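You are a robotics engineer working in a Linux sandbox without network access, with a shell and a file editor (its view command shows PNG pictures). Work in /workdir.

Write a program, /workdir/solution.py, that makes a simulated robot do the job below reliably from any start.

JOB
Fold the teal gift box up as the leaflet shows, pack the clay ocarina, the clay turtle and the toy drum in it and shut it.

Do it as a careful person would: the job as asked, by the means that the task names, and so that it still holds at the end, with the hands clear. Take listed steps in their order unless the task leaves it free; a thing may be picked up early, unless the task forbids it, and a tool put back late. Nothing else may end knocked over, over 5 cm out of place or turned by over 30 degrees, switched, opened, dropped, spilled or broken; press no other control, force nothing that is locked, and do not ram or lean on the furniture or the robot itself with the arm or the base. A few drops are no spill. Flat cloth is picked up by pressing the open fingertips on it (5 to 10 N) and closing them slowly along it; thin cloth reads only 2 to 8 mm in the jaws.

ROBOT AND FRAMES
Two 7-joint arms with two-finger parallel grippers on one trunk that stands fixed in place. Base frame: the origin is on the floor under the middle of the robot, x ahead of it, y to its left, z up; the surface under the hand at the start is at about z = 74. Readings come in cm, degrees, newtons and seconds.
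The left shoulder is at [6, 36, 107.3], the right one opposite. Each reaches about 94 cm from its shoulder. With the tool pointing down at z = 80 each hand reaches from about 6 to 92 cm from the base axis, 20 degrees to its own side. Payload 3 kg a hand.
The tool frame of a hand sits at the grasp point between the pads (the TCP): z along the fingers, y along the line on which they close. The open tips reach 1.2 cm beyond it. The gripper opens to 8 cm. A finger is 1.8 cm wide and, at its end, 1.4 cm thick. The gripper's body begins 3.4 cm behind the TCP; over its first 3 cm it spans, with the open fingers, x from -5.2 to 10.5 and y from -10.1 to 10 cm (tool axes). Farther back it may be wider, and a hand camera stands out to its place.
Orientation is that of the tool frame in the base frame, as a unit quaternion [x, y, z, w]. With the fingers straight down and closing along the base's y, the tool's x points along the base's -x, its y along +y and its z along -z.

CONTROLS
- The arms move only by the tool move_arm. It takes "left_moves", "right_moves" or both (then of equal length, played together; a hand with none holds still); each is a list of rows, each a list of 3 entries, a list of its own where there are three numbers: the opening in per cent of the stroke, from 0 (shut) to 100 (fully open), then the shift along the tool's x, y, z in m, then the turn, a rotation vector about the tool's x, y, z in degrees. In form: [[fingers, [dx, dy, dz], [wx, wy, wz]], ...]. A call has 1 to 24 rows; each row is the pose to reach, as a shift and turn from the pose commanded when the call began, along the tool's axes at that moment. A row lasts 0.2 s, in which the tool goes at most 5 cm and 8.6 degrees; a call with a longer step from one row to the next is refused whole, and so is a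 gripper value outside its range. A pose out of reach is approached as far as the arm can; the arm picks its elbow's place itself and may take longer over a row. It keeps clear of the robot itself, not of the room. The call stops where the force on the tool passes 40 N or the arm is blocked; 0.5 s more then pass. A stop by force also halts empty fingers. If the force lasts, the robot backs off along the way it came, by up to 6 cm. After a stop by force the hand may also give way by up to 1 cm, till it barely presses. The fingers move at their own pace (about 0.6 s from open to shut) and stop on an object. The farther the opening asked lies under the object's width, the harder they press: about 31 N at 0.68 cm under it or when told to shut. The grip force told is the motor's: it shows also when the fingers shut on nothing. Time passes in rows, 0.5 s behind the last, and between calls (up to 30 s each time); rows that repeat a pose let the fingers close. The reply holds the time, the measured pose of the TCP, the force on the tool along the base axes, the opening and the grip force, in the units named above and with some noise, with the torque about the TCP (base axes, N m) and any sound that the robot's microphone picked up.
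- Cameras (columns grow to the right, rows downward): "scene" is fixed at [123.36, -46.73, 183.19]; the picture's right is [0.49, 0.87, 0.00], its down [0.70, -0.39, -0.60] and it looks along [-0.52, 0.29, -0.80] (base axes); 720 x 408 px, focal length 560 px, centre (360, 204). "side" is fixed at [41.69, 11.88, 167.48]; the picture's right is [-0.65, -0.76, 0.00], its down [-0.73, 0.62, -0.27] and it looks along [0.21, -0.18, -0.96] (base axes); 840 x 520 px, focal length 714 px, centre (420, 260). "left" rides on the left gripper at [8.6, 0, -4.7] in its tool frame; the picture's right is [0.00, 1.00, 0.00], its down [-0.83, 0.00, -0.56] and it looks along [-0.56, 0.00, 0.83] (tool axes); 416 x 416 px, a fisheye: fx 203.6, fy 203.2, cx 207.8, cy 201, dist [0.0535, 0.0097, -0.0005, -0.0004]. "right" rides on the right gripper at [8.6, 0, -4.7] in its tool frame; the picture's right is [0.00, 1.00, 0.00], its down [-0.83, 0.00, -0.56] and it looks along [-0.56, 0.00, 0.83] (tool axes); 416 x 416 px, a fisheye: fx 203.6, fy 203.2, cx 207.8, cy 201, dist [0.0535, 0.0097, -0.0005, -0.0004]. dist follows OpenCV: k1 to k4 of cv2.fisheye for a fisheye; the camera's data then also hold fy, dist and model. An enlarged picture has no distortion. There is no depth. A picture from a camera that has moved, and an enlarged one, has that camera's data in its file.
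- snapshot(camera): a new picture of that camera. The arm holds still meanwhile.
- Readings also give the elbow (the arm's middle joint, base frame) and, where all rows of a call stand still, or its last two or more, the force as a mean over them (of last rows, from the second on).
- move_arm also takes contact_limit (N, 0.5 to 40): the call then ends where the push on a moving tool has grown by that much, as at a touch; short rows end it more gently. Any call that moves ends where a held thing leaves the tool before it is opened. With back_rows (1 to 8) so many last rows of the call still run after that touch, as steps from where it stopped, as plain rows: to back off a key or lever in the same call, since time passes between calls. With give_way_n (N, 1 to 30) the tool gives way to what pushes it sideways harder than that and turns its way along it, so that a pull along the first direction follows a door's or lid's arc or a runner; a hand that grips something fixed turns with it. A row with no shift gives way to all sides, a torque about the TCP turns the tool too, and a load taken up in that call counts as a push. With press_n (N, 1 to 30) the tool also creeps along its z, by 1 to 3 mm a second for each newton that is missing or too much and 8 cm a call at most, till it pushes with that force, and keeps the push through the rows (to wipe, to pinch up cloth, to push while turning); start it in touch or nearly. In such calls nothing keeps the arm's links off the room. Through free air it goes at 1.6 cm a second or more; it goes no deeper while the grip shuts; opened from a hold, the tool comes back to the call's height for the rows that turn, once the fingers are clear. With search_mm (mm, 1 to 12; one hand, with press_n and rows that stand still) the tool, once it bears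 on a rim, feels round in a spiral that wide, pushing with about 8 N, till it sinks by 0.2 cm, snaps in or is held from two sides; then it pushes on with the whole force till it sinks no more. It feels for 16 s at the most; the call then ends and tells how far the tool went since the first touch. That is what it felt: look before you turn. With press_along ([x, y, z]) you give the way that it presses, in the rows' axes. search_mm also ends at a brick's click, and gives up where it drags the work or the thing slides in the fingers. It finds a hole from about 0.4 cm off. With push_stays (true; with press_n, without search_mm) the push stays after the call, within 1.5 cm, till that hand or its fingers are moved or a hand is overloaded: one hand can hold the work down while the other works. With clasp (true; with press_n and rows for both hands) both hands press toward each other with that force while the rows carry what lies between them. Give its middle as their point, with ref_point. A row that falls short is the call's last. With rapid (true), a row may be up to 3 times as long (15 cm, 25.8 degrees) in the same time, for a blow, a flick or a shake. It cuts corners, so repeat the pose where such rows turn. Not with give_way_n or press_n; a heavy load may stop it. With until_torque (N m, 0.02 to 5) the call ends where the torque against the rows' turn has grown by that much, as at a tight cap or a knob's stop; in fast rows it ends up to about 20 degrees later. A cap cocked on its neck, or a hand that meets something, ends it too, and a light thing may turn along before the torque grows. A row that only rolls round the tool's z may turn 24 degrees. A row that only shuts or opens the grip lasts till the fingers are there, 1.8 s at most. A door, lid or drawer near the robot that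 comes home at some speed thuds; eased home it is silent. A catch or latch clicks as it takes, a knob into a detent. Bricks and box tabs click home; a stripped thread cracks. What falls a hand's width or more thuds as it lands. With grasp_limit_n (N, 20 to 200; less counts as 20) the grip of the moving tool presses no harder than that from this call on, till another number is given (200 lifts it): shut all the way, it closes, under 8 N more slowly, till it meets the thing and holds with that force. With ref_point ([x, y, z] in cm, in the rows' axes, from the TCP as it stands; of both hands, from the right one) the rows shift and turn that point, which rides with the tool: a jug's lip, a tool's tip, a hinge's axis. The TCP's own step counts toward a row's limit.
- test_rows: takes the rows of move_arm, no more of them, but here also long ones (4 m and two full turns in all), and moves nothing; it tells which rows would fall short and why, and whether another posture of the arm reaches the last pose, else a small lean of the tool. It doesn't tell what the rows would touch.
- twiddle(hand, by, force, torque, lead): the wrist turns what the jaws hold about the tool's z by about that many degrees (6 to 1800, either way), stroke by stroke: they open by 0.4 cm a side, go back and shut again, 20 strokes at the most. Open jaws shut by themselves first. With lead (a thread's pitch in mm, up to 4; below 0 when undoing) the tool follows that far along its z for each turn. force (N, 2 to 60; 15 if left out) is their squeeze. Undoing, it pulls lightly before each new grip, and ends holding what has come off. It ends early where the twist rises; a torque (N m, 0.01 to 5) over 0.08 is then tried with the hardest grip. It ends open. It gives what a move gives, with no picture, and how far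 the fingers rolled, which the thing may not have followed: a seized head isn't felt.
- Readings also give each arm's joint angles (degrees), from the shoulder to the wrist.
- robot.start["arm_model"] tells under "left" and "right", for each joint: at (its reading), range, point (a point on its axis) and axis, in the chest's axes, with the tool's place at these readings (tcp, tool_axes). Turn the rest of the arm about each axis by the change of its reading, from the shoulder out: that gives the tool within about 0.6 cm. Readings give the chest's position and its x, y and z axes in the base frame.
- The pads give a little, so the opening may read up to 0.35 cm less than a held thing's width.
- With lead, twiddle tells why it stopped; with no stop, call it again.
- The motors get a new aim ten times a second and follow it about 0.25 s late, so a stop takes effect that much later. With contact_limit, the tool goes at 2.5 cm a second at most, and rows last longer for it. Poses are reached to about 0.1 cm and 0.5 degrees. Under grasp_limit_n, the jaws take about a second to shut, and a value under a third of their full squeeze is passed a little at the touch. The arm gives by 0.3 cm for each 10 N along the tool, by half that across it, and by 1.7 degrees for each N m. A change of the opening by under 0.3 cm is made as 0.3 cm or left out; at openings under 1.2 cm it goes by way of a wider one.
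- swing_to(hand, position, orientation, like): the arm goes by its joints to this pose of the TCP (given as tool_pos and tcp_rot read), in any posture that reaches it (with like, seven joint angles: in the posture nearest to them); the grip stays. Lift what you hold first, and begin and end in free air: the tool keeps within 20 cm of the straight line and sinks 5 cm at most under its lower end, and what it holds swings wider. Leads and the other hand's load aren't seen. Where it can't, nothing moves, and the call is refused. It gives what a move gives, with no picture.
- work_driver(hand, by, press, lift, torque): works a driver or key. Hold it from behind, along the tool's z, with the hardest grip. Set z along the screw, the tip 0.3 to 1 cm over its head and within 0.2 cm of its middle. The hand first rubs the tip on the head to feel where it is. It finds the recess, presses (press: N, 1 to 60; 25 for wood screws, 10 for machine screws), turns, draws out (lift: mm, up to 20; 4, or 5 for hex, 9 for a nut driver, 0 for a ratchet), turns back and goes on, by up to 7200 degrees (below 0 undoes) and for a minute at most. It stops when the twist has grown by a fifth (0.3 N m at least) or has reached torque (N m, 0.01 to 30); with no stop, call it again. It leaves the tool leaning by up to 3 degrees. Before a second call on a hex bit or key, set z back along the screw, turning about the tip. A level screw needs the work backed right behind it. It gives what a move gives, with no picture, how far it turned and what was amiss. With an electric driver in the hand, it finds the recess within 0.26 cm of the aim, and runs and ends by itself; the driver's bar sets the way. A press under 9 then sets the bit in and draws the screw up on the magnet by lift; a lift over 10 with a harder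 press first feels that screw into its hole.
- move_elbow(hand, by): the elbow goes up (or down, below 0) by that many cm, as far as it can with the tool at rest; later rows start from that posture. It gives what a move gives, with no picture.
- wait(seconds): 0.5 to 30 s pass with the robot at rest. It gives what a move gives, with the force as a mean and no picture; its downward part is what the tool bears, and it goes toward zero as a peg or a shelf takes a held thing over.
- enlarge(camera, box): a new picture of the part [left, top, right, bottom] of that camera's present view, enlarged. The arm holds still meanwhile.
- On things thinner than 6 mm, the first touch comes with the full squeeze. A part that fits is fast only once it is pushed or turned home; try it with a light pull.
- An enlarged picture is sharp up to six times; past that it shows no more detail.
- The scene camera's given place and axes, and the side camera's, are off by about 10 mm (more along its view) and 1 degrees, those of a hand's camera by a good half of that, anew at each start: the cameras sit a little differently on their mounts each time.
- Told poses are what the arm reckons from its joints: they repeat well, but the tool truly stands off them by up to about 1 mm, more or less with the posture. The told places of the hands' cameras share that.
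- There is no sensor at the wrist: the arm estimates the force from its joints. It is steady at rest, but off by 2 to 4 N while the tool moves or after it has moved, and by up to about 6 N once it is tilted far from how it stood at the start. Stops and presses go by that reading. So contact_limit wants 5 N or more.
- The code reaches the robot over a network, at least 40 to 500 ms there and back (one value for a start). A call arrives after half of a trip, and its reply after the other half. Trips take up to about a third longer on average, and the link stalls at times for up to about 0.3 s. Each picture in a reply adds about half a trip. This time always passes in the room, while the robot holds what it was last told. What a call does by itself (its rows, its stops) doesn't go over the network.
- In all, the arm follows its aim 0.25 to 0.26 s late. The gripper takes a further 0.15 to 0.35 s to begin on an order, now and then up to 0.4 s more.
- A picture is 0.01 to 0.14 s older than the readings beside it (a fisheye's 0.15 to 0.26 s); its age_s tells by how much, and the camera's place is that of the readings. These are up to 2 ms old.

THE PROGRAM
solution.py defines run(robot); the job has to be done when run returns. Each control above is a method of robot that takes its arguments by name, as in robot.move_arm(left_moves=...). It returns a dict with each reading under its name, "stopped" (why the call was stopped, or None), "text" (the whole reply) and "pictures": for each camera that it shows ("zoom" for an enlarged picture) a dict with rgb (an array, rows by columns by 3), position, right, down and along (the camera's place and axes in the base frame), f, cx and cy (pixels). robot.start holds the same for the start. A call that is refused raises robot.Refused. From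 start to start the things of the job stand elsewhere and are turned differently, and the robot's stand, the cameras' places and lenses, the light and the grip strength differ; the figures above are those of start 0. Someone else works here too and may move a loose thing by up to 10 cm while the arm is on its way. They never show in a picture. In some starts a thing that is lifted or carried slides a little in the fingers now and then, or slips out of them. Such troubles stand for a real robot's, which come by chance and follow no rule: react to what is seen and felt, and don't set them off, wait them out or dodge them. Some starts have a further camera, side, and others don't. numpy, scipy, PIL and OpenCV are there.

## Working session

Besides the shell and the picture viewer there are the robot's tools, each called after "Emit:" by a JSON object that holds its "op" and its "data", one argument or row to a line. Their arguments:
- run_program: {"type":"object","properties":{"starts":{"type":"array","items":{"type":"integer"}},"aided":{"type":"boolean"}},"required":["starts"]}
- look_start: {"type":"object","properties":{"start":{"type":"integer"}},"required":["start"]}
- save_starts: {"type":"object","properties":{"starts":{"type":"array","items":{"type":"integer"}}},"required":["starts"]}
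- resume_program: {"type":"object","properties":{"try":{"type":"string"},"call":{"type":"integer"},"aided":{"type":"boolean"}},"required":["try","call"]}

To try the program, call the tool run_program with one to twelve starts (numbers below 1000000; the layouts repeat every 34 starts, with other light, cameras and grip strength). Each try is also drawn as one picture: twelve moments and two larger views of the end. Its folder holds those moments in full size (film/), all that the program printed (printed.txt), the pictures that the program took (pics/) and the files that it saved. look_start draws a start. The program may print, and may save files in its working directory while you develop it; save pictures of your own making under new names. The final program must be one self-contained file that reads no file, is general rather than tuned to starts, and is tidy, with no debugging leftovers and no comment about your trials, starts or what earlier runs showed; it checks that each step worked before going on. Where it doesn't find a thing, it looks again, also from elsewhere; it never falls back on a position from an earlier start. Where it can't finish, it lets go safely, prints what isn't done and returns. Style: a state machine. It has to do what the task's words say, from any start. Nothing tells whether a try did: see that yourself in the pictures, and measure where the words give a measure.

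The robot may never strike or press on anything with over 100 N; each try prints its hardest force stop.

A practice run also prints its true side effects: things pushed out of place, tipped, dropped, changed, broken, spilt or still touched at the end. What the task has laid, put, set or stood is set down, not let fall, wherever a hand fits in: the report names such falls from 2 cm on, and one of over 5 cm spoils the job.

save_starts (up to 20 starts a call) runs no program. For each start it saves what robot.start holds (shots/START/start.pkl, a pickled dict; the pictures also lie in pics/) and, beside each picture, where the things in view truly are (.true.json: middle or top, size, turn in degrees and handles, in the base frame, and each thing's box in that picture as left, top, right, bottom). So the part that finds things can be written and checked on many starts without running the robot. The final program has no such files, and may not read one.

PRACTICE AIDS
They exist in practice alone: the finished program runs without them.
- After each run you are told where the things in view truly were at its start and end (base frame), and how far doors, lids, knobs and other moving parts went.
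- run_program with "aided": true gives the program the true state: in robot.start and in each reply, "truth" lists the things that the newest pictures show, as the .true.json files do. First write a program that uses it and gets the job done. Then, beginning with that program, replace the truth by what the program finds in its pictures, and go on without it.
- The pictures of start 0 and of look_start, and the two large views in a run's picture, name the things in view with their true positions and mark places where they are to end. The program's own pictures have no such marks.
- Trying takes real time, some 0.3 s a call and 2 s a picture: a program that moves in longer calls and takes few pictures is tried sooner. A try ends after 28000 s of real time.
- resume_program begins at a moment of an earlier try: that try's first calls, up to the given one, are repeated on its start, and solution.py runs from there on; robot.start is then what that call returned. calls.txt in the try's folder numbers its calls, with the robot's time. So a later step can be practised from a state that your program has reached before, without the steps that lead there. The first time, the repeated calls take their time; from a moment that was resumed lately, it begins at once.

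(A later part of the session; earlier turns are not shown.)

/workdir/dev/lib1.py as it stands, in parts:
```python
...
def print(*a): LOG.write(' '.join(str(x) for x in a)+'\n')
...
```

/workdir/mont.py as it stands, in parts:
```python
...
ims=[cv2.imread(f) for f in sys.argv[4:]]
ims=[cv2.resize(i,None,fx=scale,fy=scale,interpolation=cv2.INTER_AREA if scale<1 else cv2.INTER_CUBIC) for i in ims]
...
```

```bash
cd /workdir && cat dev/f5.py dev/f6.py dev/f7.py dev/f14.py dev/f15.py dev/f17.py
```

```text
def run(robot):
    B=Bot(robot); P=B.P
    H=lambda z:P((2.5,16.5,z),90,6,6,5)
    def T(y,z,roll=0,o=0,u=0,lu=0): return P((u,y,z),180,lu,-roll,o,(0,o/2+1.25))
    B.path(left=[H(10),H(2)],right=[T(-19,12),T(-18.6,2)])
    B.hold('left',H(0.5),22); B.log('held')
    B.go('right',T(-18.3,0.0)); B.go('right',T(-17,0.0),contact_limit=5,step=0.15); B.log('edge')
    e=B.tip('right')[1]+1.25; d=e+17.72
    def A(psi):
        r=np.interp(psi,[0,36,66,100],[5.2,5.0,4.2,3.6])
        return T(d-12.45-r*cosd(psi)-0.15*sind(psi),0.15+r*sind(psi)-0.15*cosd(psi),np.interp(psi,[15,60,100],[0,15,10]))
    B.go('right',A(0)); B.log('push')
    for a0,a1 in ((0,36),(36,66),(66,99)):
        B.go('right',*[A(a) for a in np.arange(a0+3,a1+1,3)]); B.log('a%d'%a1)
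    B.go('right',T(-17,4,10),T(-17,9)); B.log('free')
    G=lambda y,z,o,ly=0:P((0,y+d,z),180,0,ly,o)
    B.go('right',G(-13.6,9,8),G(-13.6,2.4,8)); B.log('straddle')
    B.go('right',*[G(-12.6-(o/8),2.4,o) for o in np.arange(7.5,0.9,-0.5)]); B.log('closing')
    r=B.go('right',G(-12.6,2.4,0),G(-12.6,2.4,0),grasp_limit_n=30); B.log('grip %.0f'%r['right_grasp_force'])
    def C(th,o=0):
        ly=np.interp(th,[0,30,90],[0,10,15]); b=np.interp(th,[0,20,70,90],[0,0.25,0.25,0])
        return G(-7.16-5.11*cosd(th)-np.interp(th,[0,90],[0.33,0])+b+2.25*sind(ly),0.15+5.11*sind(th)+2.25*cosd(ly),o,ly)
    for a0,a1 in ((0,15),(15,30),(30,60),(60,87)):
        B.go('right',*[C(a) for a in np.arange(a0+3,a1+1,3)]); B.log('c%d'%a1)
    B.look((0,-6,4),36,False)
    B.go('right',*[G(-7-(o/2),7.6,o) for o in (1,2,3,4,5,6,7,8)],G(-11,13,8)); B.log('released')
    B.go('left',B.up('left',9)); B.go('right',G(-18,13,5.5)); B.log('up'); B.look()
def run(robot):
    B=Bot(robot); P=B.P
    def H(o,dz=0,a=0): return P((7.65+(3.2+dz)*sind(a),4.0,3.3+dz),90,a,22,o)
    B.go('left',H(5,9,5),H(5,0,5)); r=B.go('left',H(0,0,2),H(0,0,2),grasp_limit_n=60); B.log('held %.0f'%r['left_grasp_force'])
    def T(y,z,o=4.6): return P((-3,y,z),180,-10,0,o,(0,o/2+1.25))
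    B.go('right',T(-15,12),T(-14,7.3))
    for y,z in ((-11,7.6),(-9,8),(-6,7.9),(-3.5,7),(-3,5.8),(-3,4.5),(-3.2,3.2),(-3.6,2.1)):
        B.go('right',T(y,z),step=0.5); B.log('%.1f %.1f'%(y,z))
    B.look((0,-6,4),36,False)
    for o in (3.6,2.8,2.0,1.6,1.2,0.8,0):
        r=B.go('right',P((-3,-6.83,2.1),180,-10,0,o),(None,),grasp_limit_n=30); B.log('o%.1f g%.0f'%(o,r['right_grasp_force']))
    B.go('right',(None,None,3),(None,)); B.log('open'); B.go('right',B.up('right',9))
    B.go('left',H(4,0,2),(None,)); B.go('left',H(4,9,2)); B.log('free')
    B.path(left=[P((18,8,14),90)],right=[P((-18,-4,14),90)]); B.look(); B.log('end')
def run(robot):
    B=Bot(robot); P=B.P
    print(json.dumps([t for t in B.truth.values() if t['name'].endswith(('inner wall','wall top','box'))]))
    for u in (-4,4):
        T=lambda z:P((u,-6.7,z),90,0,0,0)
        B.go('right',T(12),T(6.2)); r=B.go('right',T(4.8),contact_limit=5,step=0.15); B.log('touch'); print(r['text'][-400:])
        for n in (6,12,20):
            r=B.press('right',n,False); B.log('press %d'%n); print([l for l in r['text'].split('\n') if not l.startswith(('left','right','chest'))])
        B.go('right',B.up('right',5)); B.log('up')
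    B.go('right',P((-18,-4,14),90)); B.look((0,-6,3),22); B.log('end')
def lid_hold(B,g,y,tilt=0):
    s=SG[g]; r=y-7.16
    H=lambda a,dz=0:B.Q((s*4.4,7.16+r*cosd(a)-dz*sind(a),0.45+r*sind(a)+dz*cosd(a)),90-90*s,10,-s*min(a,30),4)
    if tilt: B.go(g,H(tilt,9),*[H(a) for a in np.arange(tilt+8,5,-4)])
    else: B.go(g,H(0,9),H(0,2))
    z=B.hold(g,H(0,0.15),24); B.log('held %.2f'%z)
    return H
def top_hold(B,g,n=15,d=0):
    s=SG[g]; H=lambda z:B.Q((s*6,-7.1+d,z),270,15,0,8,-s*4.7)
    B.go(g,H(13),H(7.2)); z=B.hold(g,H(5.9),n); B.log('top %.2f'%z)
def lift(B,h,T,edge,length,push):
    z=0.05
    B.go(h,T(edge+1.5,9,0),T(edge+1,1.5,0),T(edge+1,z,0))
    d0=B.cmd[h][0].copy(); out=T(edge+2,z,0)[0]-d0; f0=B.force(h)
    for k in range(4):
        B.go(h,T(edge-1.2,z,0),contact_limit=5,step=0.15); B.log('edge')
        e=edge+1+(B.meas(h)[0]-d0)@out
        B.go(h,T(e-push,z,0)); B.log('push %.1f'%((B.force(h)-f0)@out))
        if (B.force(h)-f0)@out>3.5: break
    hinge=e-length; r=length-push
    A=lambda a:T(hinge+r*cosd(a)+0.15*sind(a),0.15+z+r*sind(a)-0.15*cosd(a),np.interp(a,[10,50],[0,15]))
    B.go(h,*[A(a) for a in np.arange(3,49,3)]); B.log('lifted')
    B.go(h,T(hinge+length+1,2.2,10),step=1); B.log('let go')
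    return hinge
def push_over(B,h,S,hinge,length,top,press=0):
    def C(a):
        r=length+np.interp(a,[15,50,90,150],[-0.25,-0.8,-1.2,-1.3])
        return S(hinge+r*cosd(a)+0.15*sind(a),0.15+r*sind(a)-0.15*cosd(a)-np.interp(a,[15,50,75],[0.6,0.4,0]),a)
    B.go(h,S(hinge+length+1,2.2,15),S(hinge+length+0.8,0.5,15),C(15))
    B.go(h,*[C(a) for a in np.arange(20,61,4)]); B.log('c60')
    B.go(h,*[C(a) for a in np.arange(65,top+1,5)]); B.log('c%d'%top)
    if press: B.press(h,press,False); B.r.wait(seconds=1.5); B.log('press')
    B.go(h,*[C(a) for a in np.arange(top-5,(69 if press else 40),-10)]); B.go(h,B.up(h,6)); B.log('off')
def lidwork(B):
    P=B.P; Q=B.Q
    h,g='left','right'; s=SG[h]; head=90-90*s
    lid_hold(B,g,16.8)
    TF=lambda d,z,roll:Q((s*4.4,d,z),head,0,s*roll,0,-s*1.25)
    SF=lambda d,z,a:Q((s*4.4,d,z),head,np.interp(a,[50,90,150],[0,8,4]),s*np.interp(a,[15,50,100,150],[8,15,10,0]),0,-s*1.25)
    hinge=lift(B,h,TF,29.9,4.3,0.4); d=hinge-25.57
    push_over(B,h,SF,hinge,4.3,100)
    B.go(g,B.up(g,9),Q((-s*12,8,13),180-head,10,0,8)); top_hold(B,g,15,d)
    def G(b,o=0,dz=0,psi=0,dy=0):
        roll=np.interp(b,[0,40],[0,12]); r=1.5+dz; a=b+psi
        return Q((s*3,d+dy+7.16+5.11*cosd(b)+13.25*cosd(a)-r*sind(roll),0.15+5.11*sind(b)+13.25*sind(a)+r*cosd(roll)),head,10,-s*roll,o)
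    B.go(h,G(0,8,8,dy=1),G(0,8,dy=1)); B.go(h,*[G(0,o,dy=o/8) for o in np.arange(7.5,0.9,-0.5)])
    B.go(h,G(0),G(0),grasp_limit_n=30); B.log('gripped')
    for a0,a1 in ((0,20),(20,50),(50,92)):
        B.go(h,*[G(a,0,0,np.interp(a,[0,20,70,92],[0,6,6,6])) for a in np.arange(a0+2,a1+1,2)]); B.log('c%d'%a1)
    B.go(h,*[G(a) for a in np.arange(88,31,-4)]); B.log('down')
    B.go(h,G(32,3),G(32,7),G(32,7,6)); B.snap('side'); B.log('released')
    B.go(g,B.up(g,9),Q((-s*12,8,18),180-head,10,0,4)); B.go(h,Q((s*16,24,16),head,0,0,0)); B.log('free')
    lid_hold(B,g,16.8,28)
    B.go(h,SF(31.5,10,15)); push_over(B,h,SF,hinge,4.3,165,14)
    for k in (g,h):
        t=SG[k]
        H=lid_hold(B,OTHER[k],19); B.go(k,B.up(k,9))
        hinge=lift(B,k,lambda d,z,roll:Q((t*d,20.2,z),90,0,-t*roll,0,t*1.25),11.47,4.28,0.27)
        push_over(B,k,lambda d,z,a:P((t*d,20.2,z),90-90*t,t*9,0,0,(-t*0.9,0)),hinge,4.28,165,14)
    B.go(h,P((s*20,14,14),head))
    B.go(g,*[H(a) for a in np.arange(3,37,3)],H(36,8)); B.go(g,P((-s*20,8,20),180-head)); B.look((0,10,3),50); B.log('end')
def heard(r): return [l for l in r['text'].split('\n') if l.startswith('heard')]
def shut(B,b0=20):
    P=B.P; Q=B.Q; B.frame()
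    h,g='left','right'; s=SG[h]; head=90-90*s
    B.go(g,Q((-s*14,0,18),180-head,10,0,8)); top_hold(B,g,15)
    def A(b,psi,r,roll,o=7):
        a=b+psi
        return Q((s*3,7.16+5.11*cosd(b)+r*cosd(a)+0.15*sind(a),0.15+5.11*sind(b)+r*sind(a)-0.15*cosd(a)-1.5*max(0,cosd(a))),head,10,s*roll,o,s*o/2)
    keys=[(b0-3,0,14.6,20),(b0-3,0,13.4,20),(b0+8,8,13.2,20),(50,15,12.6,15),(72,20,11.5,10),(82,28,11,5),(90,45,10.5,0),(90,55,10,0),None,(90,62,10,0),(90,70,10,0),(90,78,10,0),(90,86,10,0)]
    p=A(*keys[0]); B.go(h,(p[0]+V(0,0,9),p[1],7)); B.go(h,p); B.log('behind'); k0=keys[0]
    for k1 in keys[1:]:
        if k1 is None:
            B.look((0,0,8),40)
            B.go(g,B.up(g,1),Q((-s*12,-12,8),270,15,0,8,s*4.7),Q((-s*18,-12,14),270,15,0,8,s*4.7)); B.log('holder off'); continue
        n=int(abs(k1[0]+k1[1]-k0[0]-k0[1])/2)+1
        ks=[V(*k0)+(V(*k1)-V(*k0))*t for t in np.linspace(0,1,n+1)[1:]]
        r=B.go(h,*[A(*k,o=np.interp(k[1],[45,60],[7,2])) for k in ks]); k0=k1; B.log(str(k1[:2])+str(heard(r)))
        if k1[1] in (62,70,78): B.look((0,0,6),30,False)
        if r['stopped']: break
    for n in (6,14):
        r=B.press(h,n,False); B.log('press %d'%n); print(heard(r))
    B.go(h,B.up(h,3),step=0.3); B.go(h,B.up(h,12),P((s*22,0,20),head)); B.log('off')
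    B.r.wait(seconds=5); B.look((0,0,5),34); B.log('end')
def run(robot):
    B=Bot(robot); lidwork(B); shut(B,np.clip(B.truth['back wall']['now'],15,35))
def lid_hold(B,g,y,tilt=0):
    s=SG[g]; r=y-7.16
    H=lambda a,dz=0:B.Q((s*4.4,7.16+r*cosd(a)-dz*sind(a),0.45+r*sind(a)+dz*cosd(a)),90-90*s,10,-s*min(a,30),4)
    if tilt: B.go(g,H(tilt,9),*[H(a) for a in np.arange(tilt+8,5,-4)])
    else: B.go(g,H(0,9),H(0,2))
    z=B.hold(g,H(0,0.15),24); B.log('held %.2f'%z)
    return H
def top_hold(B,g,n=15,d=0):
    s=SG[g]; H=lambda z:B.Q((s*6,-7.1+d,z),270,15,0,8,-s*4.7)
    B.go(g,H(13),H(7.2)); z=B.hold(g,H(5.9),n); B.log('top %.2f'%z)
def lift(B,h,T,edge,length,push):
    z=0.05
    B.go(h,T(edge+1.5,9,0),T(edge+1,1.5,0),T(edge+1,z,0))
    d0=B.cmd[h][0].copy(); out=T(edge+2,z,0)[0]-d0; f0=B.force(h)
    for k in range(4):
        B.go(h,T(edge-1.2,z,0),contact_limit=5,step=0.15); B.log('edge')
        e=edge+1+(B.meas(h)[0]-d0)@out
        B.go(h,T(e-push,z,0)); B.log('push %.1f'%((B.force(h)-f0)@out))
        if (B.force(h)-f0)@out>3.5: break
    hinge=e-length; r=length-push
    A=lambda a:T(hinge+r*cosd(a)+0.15*sind(a),0.15+z+r*sind(a)-0.15*cosd(a),np.interp(a,[10,50],[0,15]))
    B.go(h,*[A(a) for a in np.arange(3,49,3)]); B.log('lifted')
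    B.go(h,T(hinge+length+1,2.2,10),step=1); B.log('let go')
    return hinge
def push_over(B,h,S,hinge,length,top,press=0):
    def C(a):
        r=length+np.interp(a,[15,50,90,150],[-0.25,-0.8,-1.2,-1.3])
        return S(hinge+r*cosd(a)+0.15*sind(a),0.15+r*sind(a)-0.15*cosd(a)-np.interp(a,[15,50,75],[0.6,0.4,0]),a)
    B.go(h,S(hinge+length+1,2.2,15),S(hinge+length+0.8,0.5,15),C(15))
    B.go(h,*[C(a) for a in np.arange(20,61,4)]); B.log('c60')
    B.go(h,*[C(a) for a in np.arange(65,top+1,5)]); B.log('c%d'%top)
    if press: B.press(h,press,False); B.r.wait(seconds=1.5); B.log('press')
    B.go(h,*[C(a) for a in np.arange(top-5,(69 if press else 40),-10)]); B.go(h,B.up(h,6)); B.log('off')

def heard(r): return [l for l in r['text'].split('\n') if l.startswith('heard')]
def wings(B):
    P=B.P; Q=B.Q
    h,g='left','right'; s=SG[h]; head=90-90*s
    SF=lambda d,z,a:Q((s*4.4,d,z),head,np.interp(a,[50,90,150],[0,8,4]),s*np.interp(a,[15,50,100,150],[8,15,10,0]),0,-s*1.25)
    lid_hold(B,g,16.8,28)
    B.go(h,SF(31.5,10,15)); push_over(B,h,SF,25.4,4.3,100)
    for k in (g,h):
        t=SG[k]
        H=lid_hold(B,OTHER[k],19); B.go(k,B.up(k,9))
        hinge=lift(B,k,lambda d,z,roll:Q((t*d,20.2,z),90,0,-t*roll,0,t*1.25),11.47,4.28,0.27)
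        push_over(B,k,lambda d,z,a:P((t*d,20.2,z),90-90*t,t*9,0,0,(-t*0.9,0)),hinge,4.28,165,14)
    B.go(h,P((s*20,14,14),head))
    B.go(g,*[H(a) for a in np.arange(3,37,3)],H(36,8)); B.go(g,P((-s*20,8,20),180-head)); B.look((0,10,3),50); B.log('end')
def shut(B):
    P=B.P; Q=B.Q; B.look((0,10,3),50); B.frame()
    b0,l0,t0=[B.truth[n]['now'] for n in ('back wall','lid','lid flap')]; print(b0,l0,t0)
    h,g='left','right'; s=SG[h]; head=90-90*s
    B.go(g,Q((-s*14,0,18),180-head,10,0,8)); top_hold(B,g,15)
    o=6; w=1.25; d0=3.3
    def A(b,l,t,dy=0,dz=0):
        a=b+l+t; roll=np.interp(a,[90,170,250],[15,0,-10]); past=a>180-roll; d=d0-w*past
        y=7.16+5.11*cosd(b)+13.3*cosd(b+l)+d*cosd(a)+0.15*sind(a); z=0.15+5.11*sind(b)+13.3*sind(b+l)+d*sind(a)-0.15*cosd(a)
        return Q((s*3,y+dy,z+dz),head,8,s*roll,o,s*(o/2+w*past))
    def run_keys(*keys):
        for k0,k1 in zip(keys,keys[1:]):
            n=int(max(abs(k1[0]+k1[1]-k0[0]-k0[1])/2.5,abs(k1[2]-k0[2])/4))+1
            r=B.go(h,*[A(*(V(*k0)+(V(*k1)-V(*k0))*t)) for t in np.linspace(0,1,n+1)[1:]]); B.snap('side'); B.log(str(V(*k1))+str(heard(r)))
    B.go(h,A(b0,l0,t0,1.5,6)); B.go(h,A(b0,l0,t0,1.5),A(b0,l0,t0)); B.log('behind')
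    run_keys((b0,l0,t0),(b0+6,l0+3,t0+10),(48,15,62),(70,21,64),(86,24,64),(89,32,63))
    B.look((0,0,10),44,False)
    B.go(g,B.up(g,1),Q((-s*14,-9,9),270,15,0,8,s*4.7)); B.log('holder off')
    run_keys((89,32,63),(89,45,62),(88,62,58))
    K=lambda y,z,u=-1:Q((s*u,y,z),90,3,0,0)
    B.go(g,Q((-s*24,0,14),180-head,0,0,0),K(12,12,-18),K(10.5,4.4,-1)); B.go(g,K(8.45,4.4)); B.log('backstop')
    run_keys((88,62,58),(88,65,80),(88,68,102),(88,74,102),(88,80,102))
    B.look((0,0,6),30,False)
    B.go(h,A(88,80,102,-1.2,0.2),A(88,80,102,-1.5,4)); B.snap('side'); B.log('flap free')
    T=lambda z:Q((s*2,-4.6,z),head,8,0,0)
    B.go(h,T(11)); B.go(h,T(6.2),step=0.5); B.log('down')
    r=B.press(h,10,False); B.log('press'+str(heard(r)))
    B.go(h,B.up(h,1),step=0.3); B.go(h,B.up(h,12),P((s*22,0,20),head)); B.snap('side'); B.log('off')
    B.go(g,K(10,4.4),K(12,16,-20)); B.r.wait(seconds=20); B.look((0,0,5),30); B.log('end')
def run(robot):
    B=Bot(robot); wings(B); shut(B)
def top_hold(B,g,n=15,d=0):
    s=SG[g]; H=lambda z:B.Q((s*6,-6.9+d,z),270,22,0,8,-s*4.7)
    B.go(g,H(13),H(7.2)); z=B.hold(g,H(5.9),n); B.log('top %.2f'%z)
def heard(r): return [l for l in r['text'].split('\n') if l.startswith('heard')]
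def D(a): return V(cosd(a),sind(a))
def shut(B):
    P=B.P; Q=B.Q; B.look((0,10,3),50); B.frame()
    b0,l0,t0=[B.truth[n]['now'] for n in ('back wall','lid','lid flap')]; print(b0,l0,t0)
    h,g='left','right'; s=SG[h]; head=90-90*s
    B.go(g,Q((-s*14,0,18),180-head,10,0,8)); top_hold(B,g,15)
    corner=lambda b,l:V(7.16,0.15)+5.11*D(b)+13.3*D(b+l)
    on_flap=lambda b,l,t,d:corner(b,l)+d*D(b+l+t)+0.15*D(b+l+t-90)
    on_lid=lambda b,l,e:corner(b,l)-e*D(b+l)+0.15*D(b+l-90)
    def A(b,l,t,roll,o,dy=0,dz=0):
        past=b+l+t>180-roll; y,z=on_flap(b,l,t,3.4-1.25*past)
        return Q((s*3,y+dy,z+dz),head,8,s*roll,o,-s*(o/2+1.25*(not past)))
    def T(b,l,roll,o,e=2.6): return Q((s*3,*on_lid(b,l,e)),head,8,s*roll,o,s*o/2)
    def G(b,l,t,d=2.4,e=2.6):
        v=on_flap(b,l,t,d)-on_lid(b,l,e); return T(b,l,np.degrees(np.arctan2(v[1],-v[0])),np.linalg.norm(v),e)
    def keys(fn,*ks):
        for k0,k1 in zip(ks,ks[1:]):
            n=int(max(abs(k1[0]+k1[1]-k0[0]-k0[1])/2.5,abs(k1[2]-k0[2])/5))+1
            r=B.go(h,*[fn(*(V(*k0)+(V(*k1)-V(*k0))*t)) for t in np.linspace(0,1,n+1)[1:]]); B.snap('side'); B.log(str(V(*k1))+str(heard(r)))
    k=(b0,l0,t0,10,2)
    B.go(h,A(*k,1.5,6)); B.go(h,A(*k,1.5),A(*k)); B.log('behind')
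    def G(b,l,t,e,hover,d=2.2):
        p=on_flap(b,l,t,d); v=p-on_lid(b,l,e)-hover*D(b+l-90); o=np.linalg.norm(v)
        return Q((s*3,*p),head,8,s*np.degrees(np.arctan2(v[1],-v[0])),o,-s*o/2)
    keys(A,k,(b0+6,l0+5,t0+8,12,2),(48,16,60,15,3),(70,22,62,15,3.6),(88,30,61,10,3.6))
    B.go(g,B.up(g,1),Q((-s*14,-9,9),270,22,0,8,s*4.7)); B.log('holder off')
    keys(A,(88,30,61,10,3.6),(89,54,57,-16,3.6))
    K=lambda y,z,u=0,lean=33:Q((s*u,y,z),90,lean,0,8)
    B.go(g,Q((-s*26,2,14),180-head,0,0,8),K(14,12,-22,10),K(12.5,6,0),K(10,4.0)); B.go(g,K(8.05,4.0),step=0.4); B.log('backstop')
    B.look((0,0,8),44,False)
    keys(G,(89,54,57,0.8,0.8),(89,56,70,1.2,0.7),(89,58,85,1.8,0.4),(89,60,107,2.4,0.2),(89,68,107,2.6,0),(89,78,107,2.6,0)); B.look((0,0,6),30,False)
    keys(T,(89,78,-35,3.1),(89,79,-25,5)); B.go(g,K(11,4.2),K(14,14,-20,10)); B.log('backstop off')
    keys(T,(89,79,-25,5),(88,86,-5,5.5),(88,91,0,5.5))
    r=B.press(h,10,False); B.log('press'+str(heard(r)))
    B.go(h,B.up(h,1),step=0.3); B.go(h,B.up(h,12),P((s*22,0,20),head)); B.snap('side'); B.log('off')
    B.r.wait(seconds=30); B.look((0,0,5),30); B.log('end')
def run(robot):
    B=Bot(robot); shut(B)
```

```bash
cd /workdir && cat mont.py last.sh lg.sh && ls runs/036_start5 runs/036_start5/pics && cat > dev/m.py <<'EOF'
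import pickle,sys,cv2,numpy as np
# usage: m.py cols scale start:key ...
cols=int(sys.argv[1]); sc=float(sys.argv[2]); ims=[]
for a in sys.argv[3:]:
    s,k=a.split(':'); d=pickle.load(open(f'runs/036_start{s}/data.pkl','rb'))
    im=cv2.resize(d[k]['rgb'][...,::-1],None,fx=sc,fy=sc,interpolation=cv2.INTER_AREA); cv2.putText(im,a,(3,12),0,0.4,(0,0,255)); ims.append(im)
while len(ims)%cols: ims.append(ims[0]*0)
cv2.imwrite('v/a.png',np.vstack([np.hstack(ims[i:i+cols]) for i in range(0,len(ims),cols)]))
EOF
python3 dev/m.py 4 0.9 5:survey_left 5:survey_right 5:surveyz_left 5:surveyz_right 22:survey_left 22:survey_right 22:surveyz_left 22:surveyz_right 6:look_left 6:look_right 6:lookz_left 6:lookz_right
```

```text
import sys,cv2,numpy as np
# usage: mont.py out cols scale files...
out,cols,scale=sys.argv[1],int(sys.argv[2]),float(sys.argv[3])
ims=[cv2.imread(f) for f in sys.argv[4:]]
ims=[cv2.resize(i,None,fx=scale,fy=scale,interpolation=cv2.INTER_AREA if scale<1 else cv2.INTER_CUBIC) for i in ims]
H=max(i.shape[0] for i in ims);W=max(i.shape[1] for i in ims)
rows=(len(ims)+cols-1)//cols
M=np.zeros((rows*H,cols*W,3),np.uint8)
for k,i in enumerate(ims):
    y,x=(k//cols)*H,(k%cols)*W
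    M[y:y+i.shape[0],x:x+i.shape[1]]=i
    cv2.putText(M,'/'.join(sys.argv[4+k].split('/')[-3:])[-34:],(x+3,y+12),0,0.4,(0,255,255),1)
cv2.imwrite(out,M)
#!/bin/bash
# prints the log of the newest run
d=$(ls -d runs/* | sort -V | tail -${2:-1} | head -1); echo $d; tail -${1:-80} $d/log.txt | cut -c1-${3:-260}
#!/bin/bash
# lg.sh 'regex of angle keys to drop' [L|R hand to drop]
./last.sh 200 | sed -E "s/ ($1)=-?[0-9]+//g; s/${2:-Q}\([^)]*\) //"
runs/036_start5:
calls.txt
data.pkl
film
film.png
pics
printed.txt
solution.py

runs/036_start5/pics:
000_left.json
000_left.png
000_right.json
000_right.png
000_scene.json
000_scene.png
000_side.json
000_side.png
002_left.json
002_left.png
003_zoom.json
003_zoom.png
004_right.json
004_right.png
005_zoom.json
005_zoom.png
008_left.json
008_left.png
009_zoom.json
009_zoom.png
010_right.json
010_right.png
011_zoom.json
011_zoom.png
015_zoom.json
015_zoom.png
017_zoom.json
017_zoom.png
019_zoom.json
019_zoom.png
```

View /workdir/v/a.png

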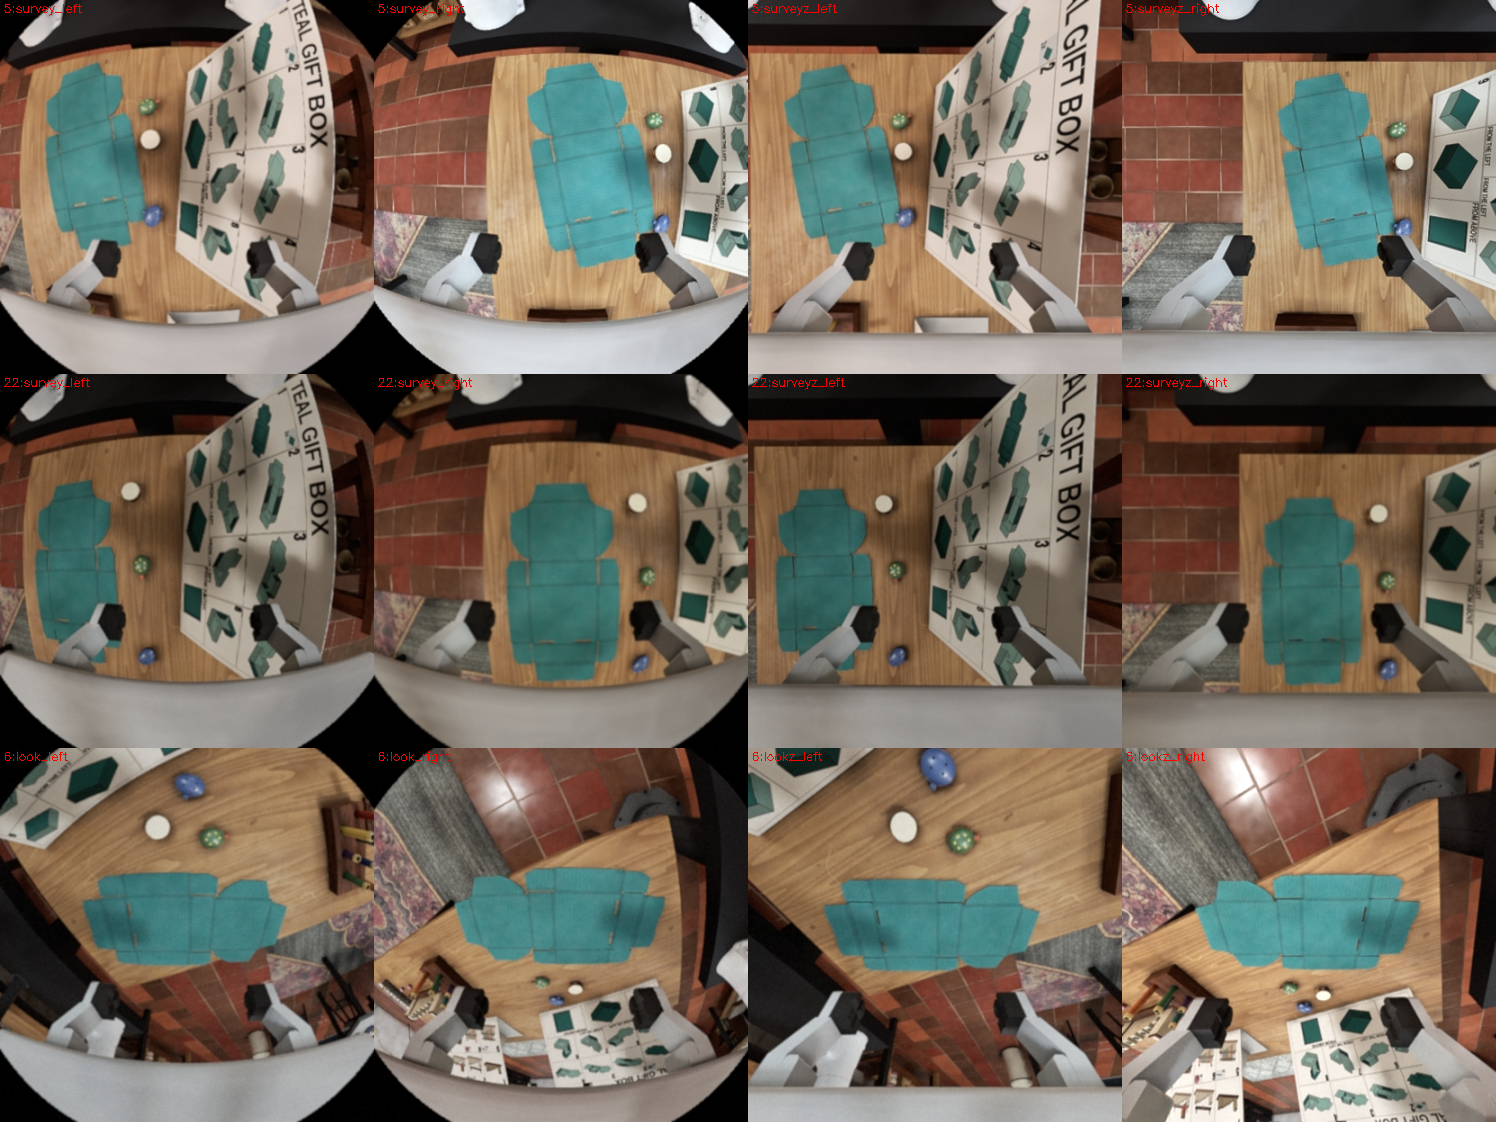

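```bash
cd /workdir && python3 dev/m.py 4 0.9 $(for s in 5 6 11 13 14 15 16 17 22 23 26 30; do echo $s:surveyz_right; done) && cp v/a.png v/b.png && python3 dev/m.py 6 0.5 "5:clay ocarina" "5:clay turtle" "5:toy drum" "6:clay ocarina" "6:clay turtle" "6:toy drum" "11:clay turtle" "13:clay turtle" "13:toy drum" "14:toy drum" 2>&1 | tail -1; python3 - <<'EOF'
import pickle
for s in (5,6,11,13,14,15,16,17,22,23,26,30):
    d=pickle.load(open(f'/workdir/runs/036_start{s}/data.pkl','rb')); print(s,[k for k in d if 'clay' in k or 'toy' in k])
print({k:v for k,v in d['truth'].items() if 'teal' not in k})
EOF
```

```text
5 ['clay ocarina', 'clay turtle', 'toy drum']
6 ['clay ocarina', 'clay turtle', 'toy drum']
11 ['clay turtle', 'toy drum']
13 ['clay turtle', 'toy drum']
14 ['toy drum']
15 ['clay ocarina', 'clay turtle', 'toy drum']
16 ['clay ocarina', 'clay turtle']
17 ['clay turtle']
22 ['clay turtle', 'toy drum']
23 ['clay turtle', 'toy drum']
26 ['clay turtle', 'toy drum']
30 ['clay turtle', 'toy drum']
{'clay ocarina': {'name': 'clay ocarina', 'centre': [75.4, -2.7, 75.1], 'size': [5.1, 4.5, 2.2], 'yaw': -58.0, 'tilt': 0, 'foot_top_z': [74.0, 76.2]}, 'clay turtle': {'name': 'clay turtle', 'centre': [61.0, 5.4, 75.1], 'size': [5.6, 4.0, 2.2], 'yaw': -116.0, 'tilt': 0, 'foot_top_z': [74.0, 76.2]}, 'toy drum': {'name': 'toy drum', 'centre': [52.5, 7.6, 75.1], 'size': [4.2, 4.2, 2.2], 'yaw': 180.0, 'tilt': 0, 'foot_top_z': [74.0, 76.2]}, 'leaflet': {'name': 'leaflet', 'centre': [62.3, 24.2, 87.3], 'size': [42.0, 19.3, 26.5], 'yaw': -4.0, 'tilt': 0, 'foot_top_z': [74.0, 100.5]}}
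```

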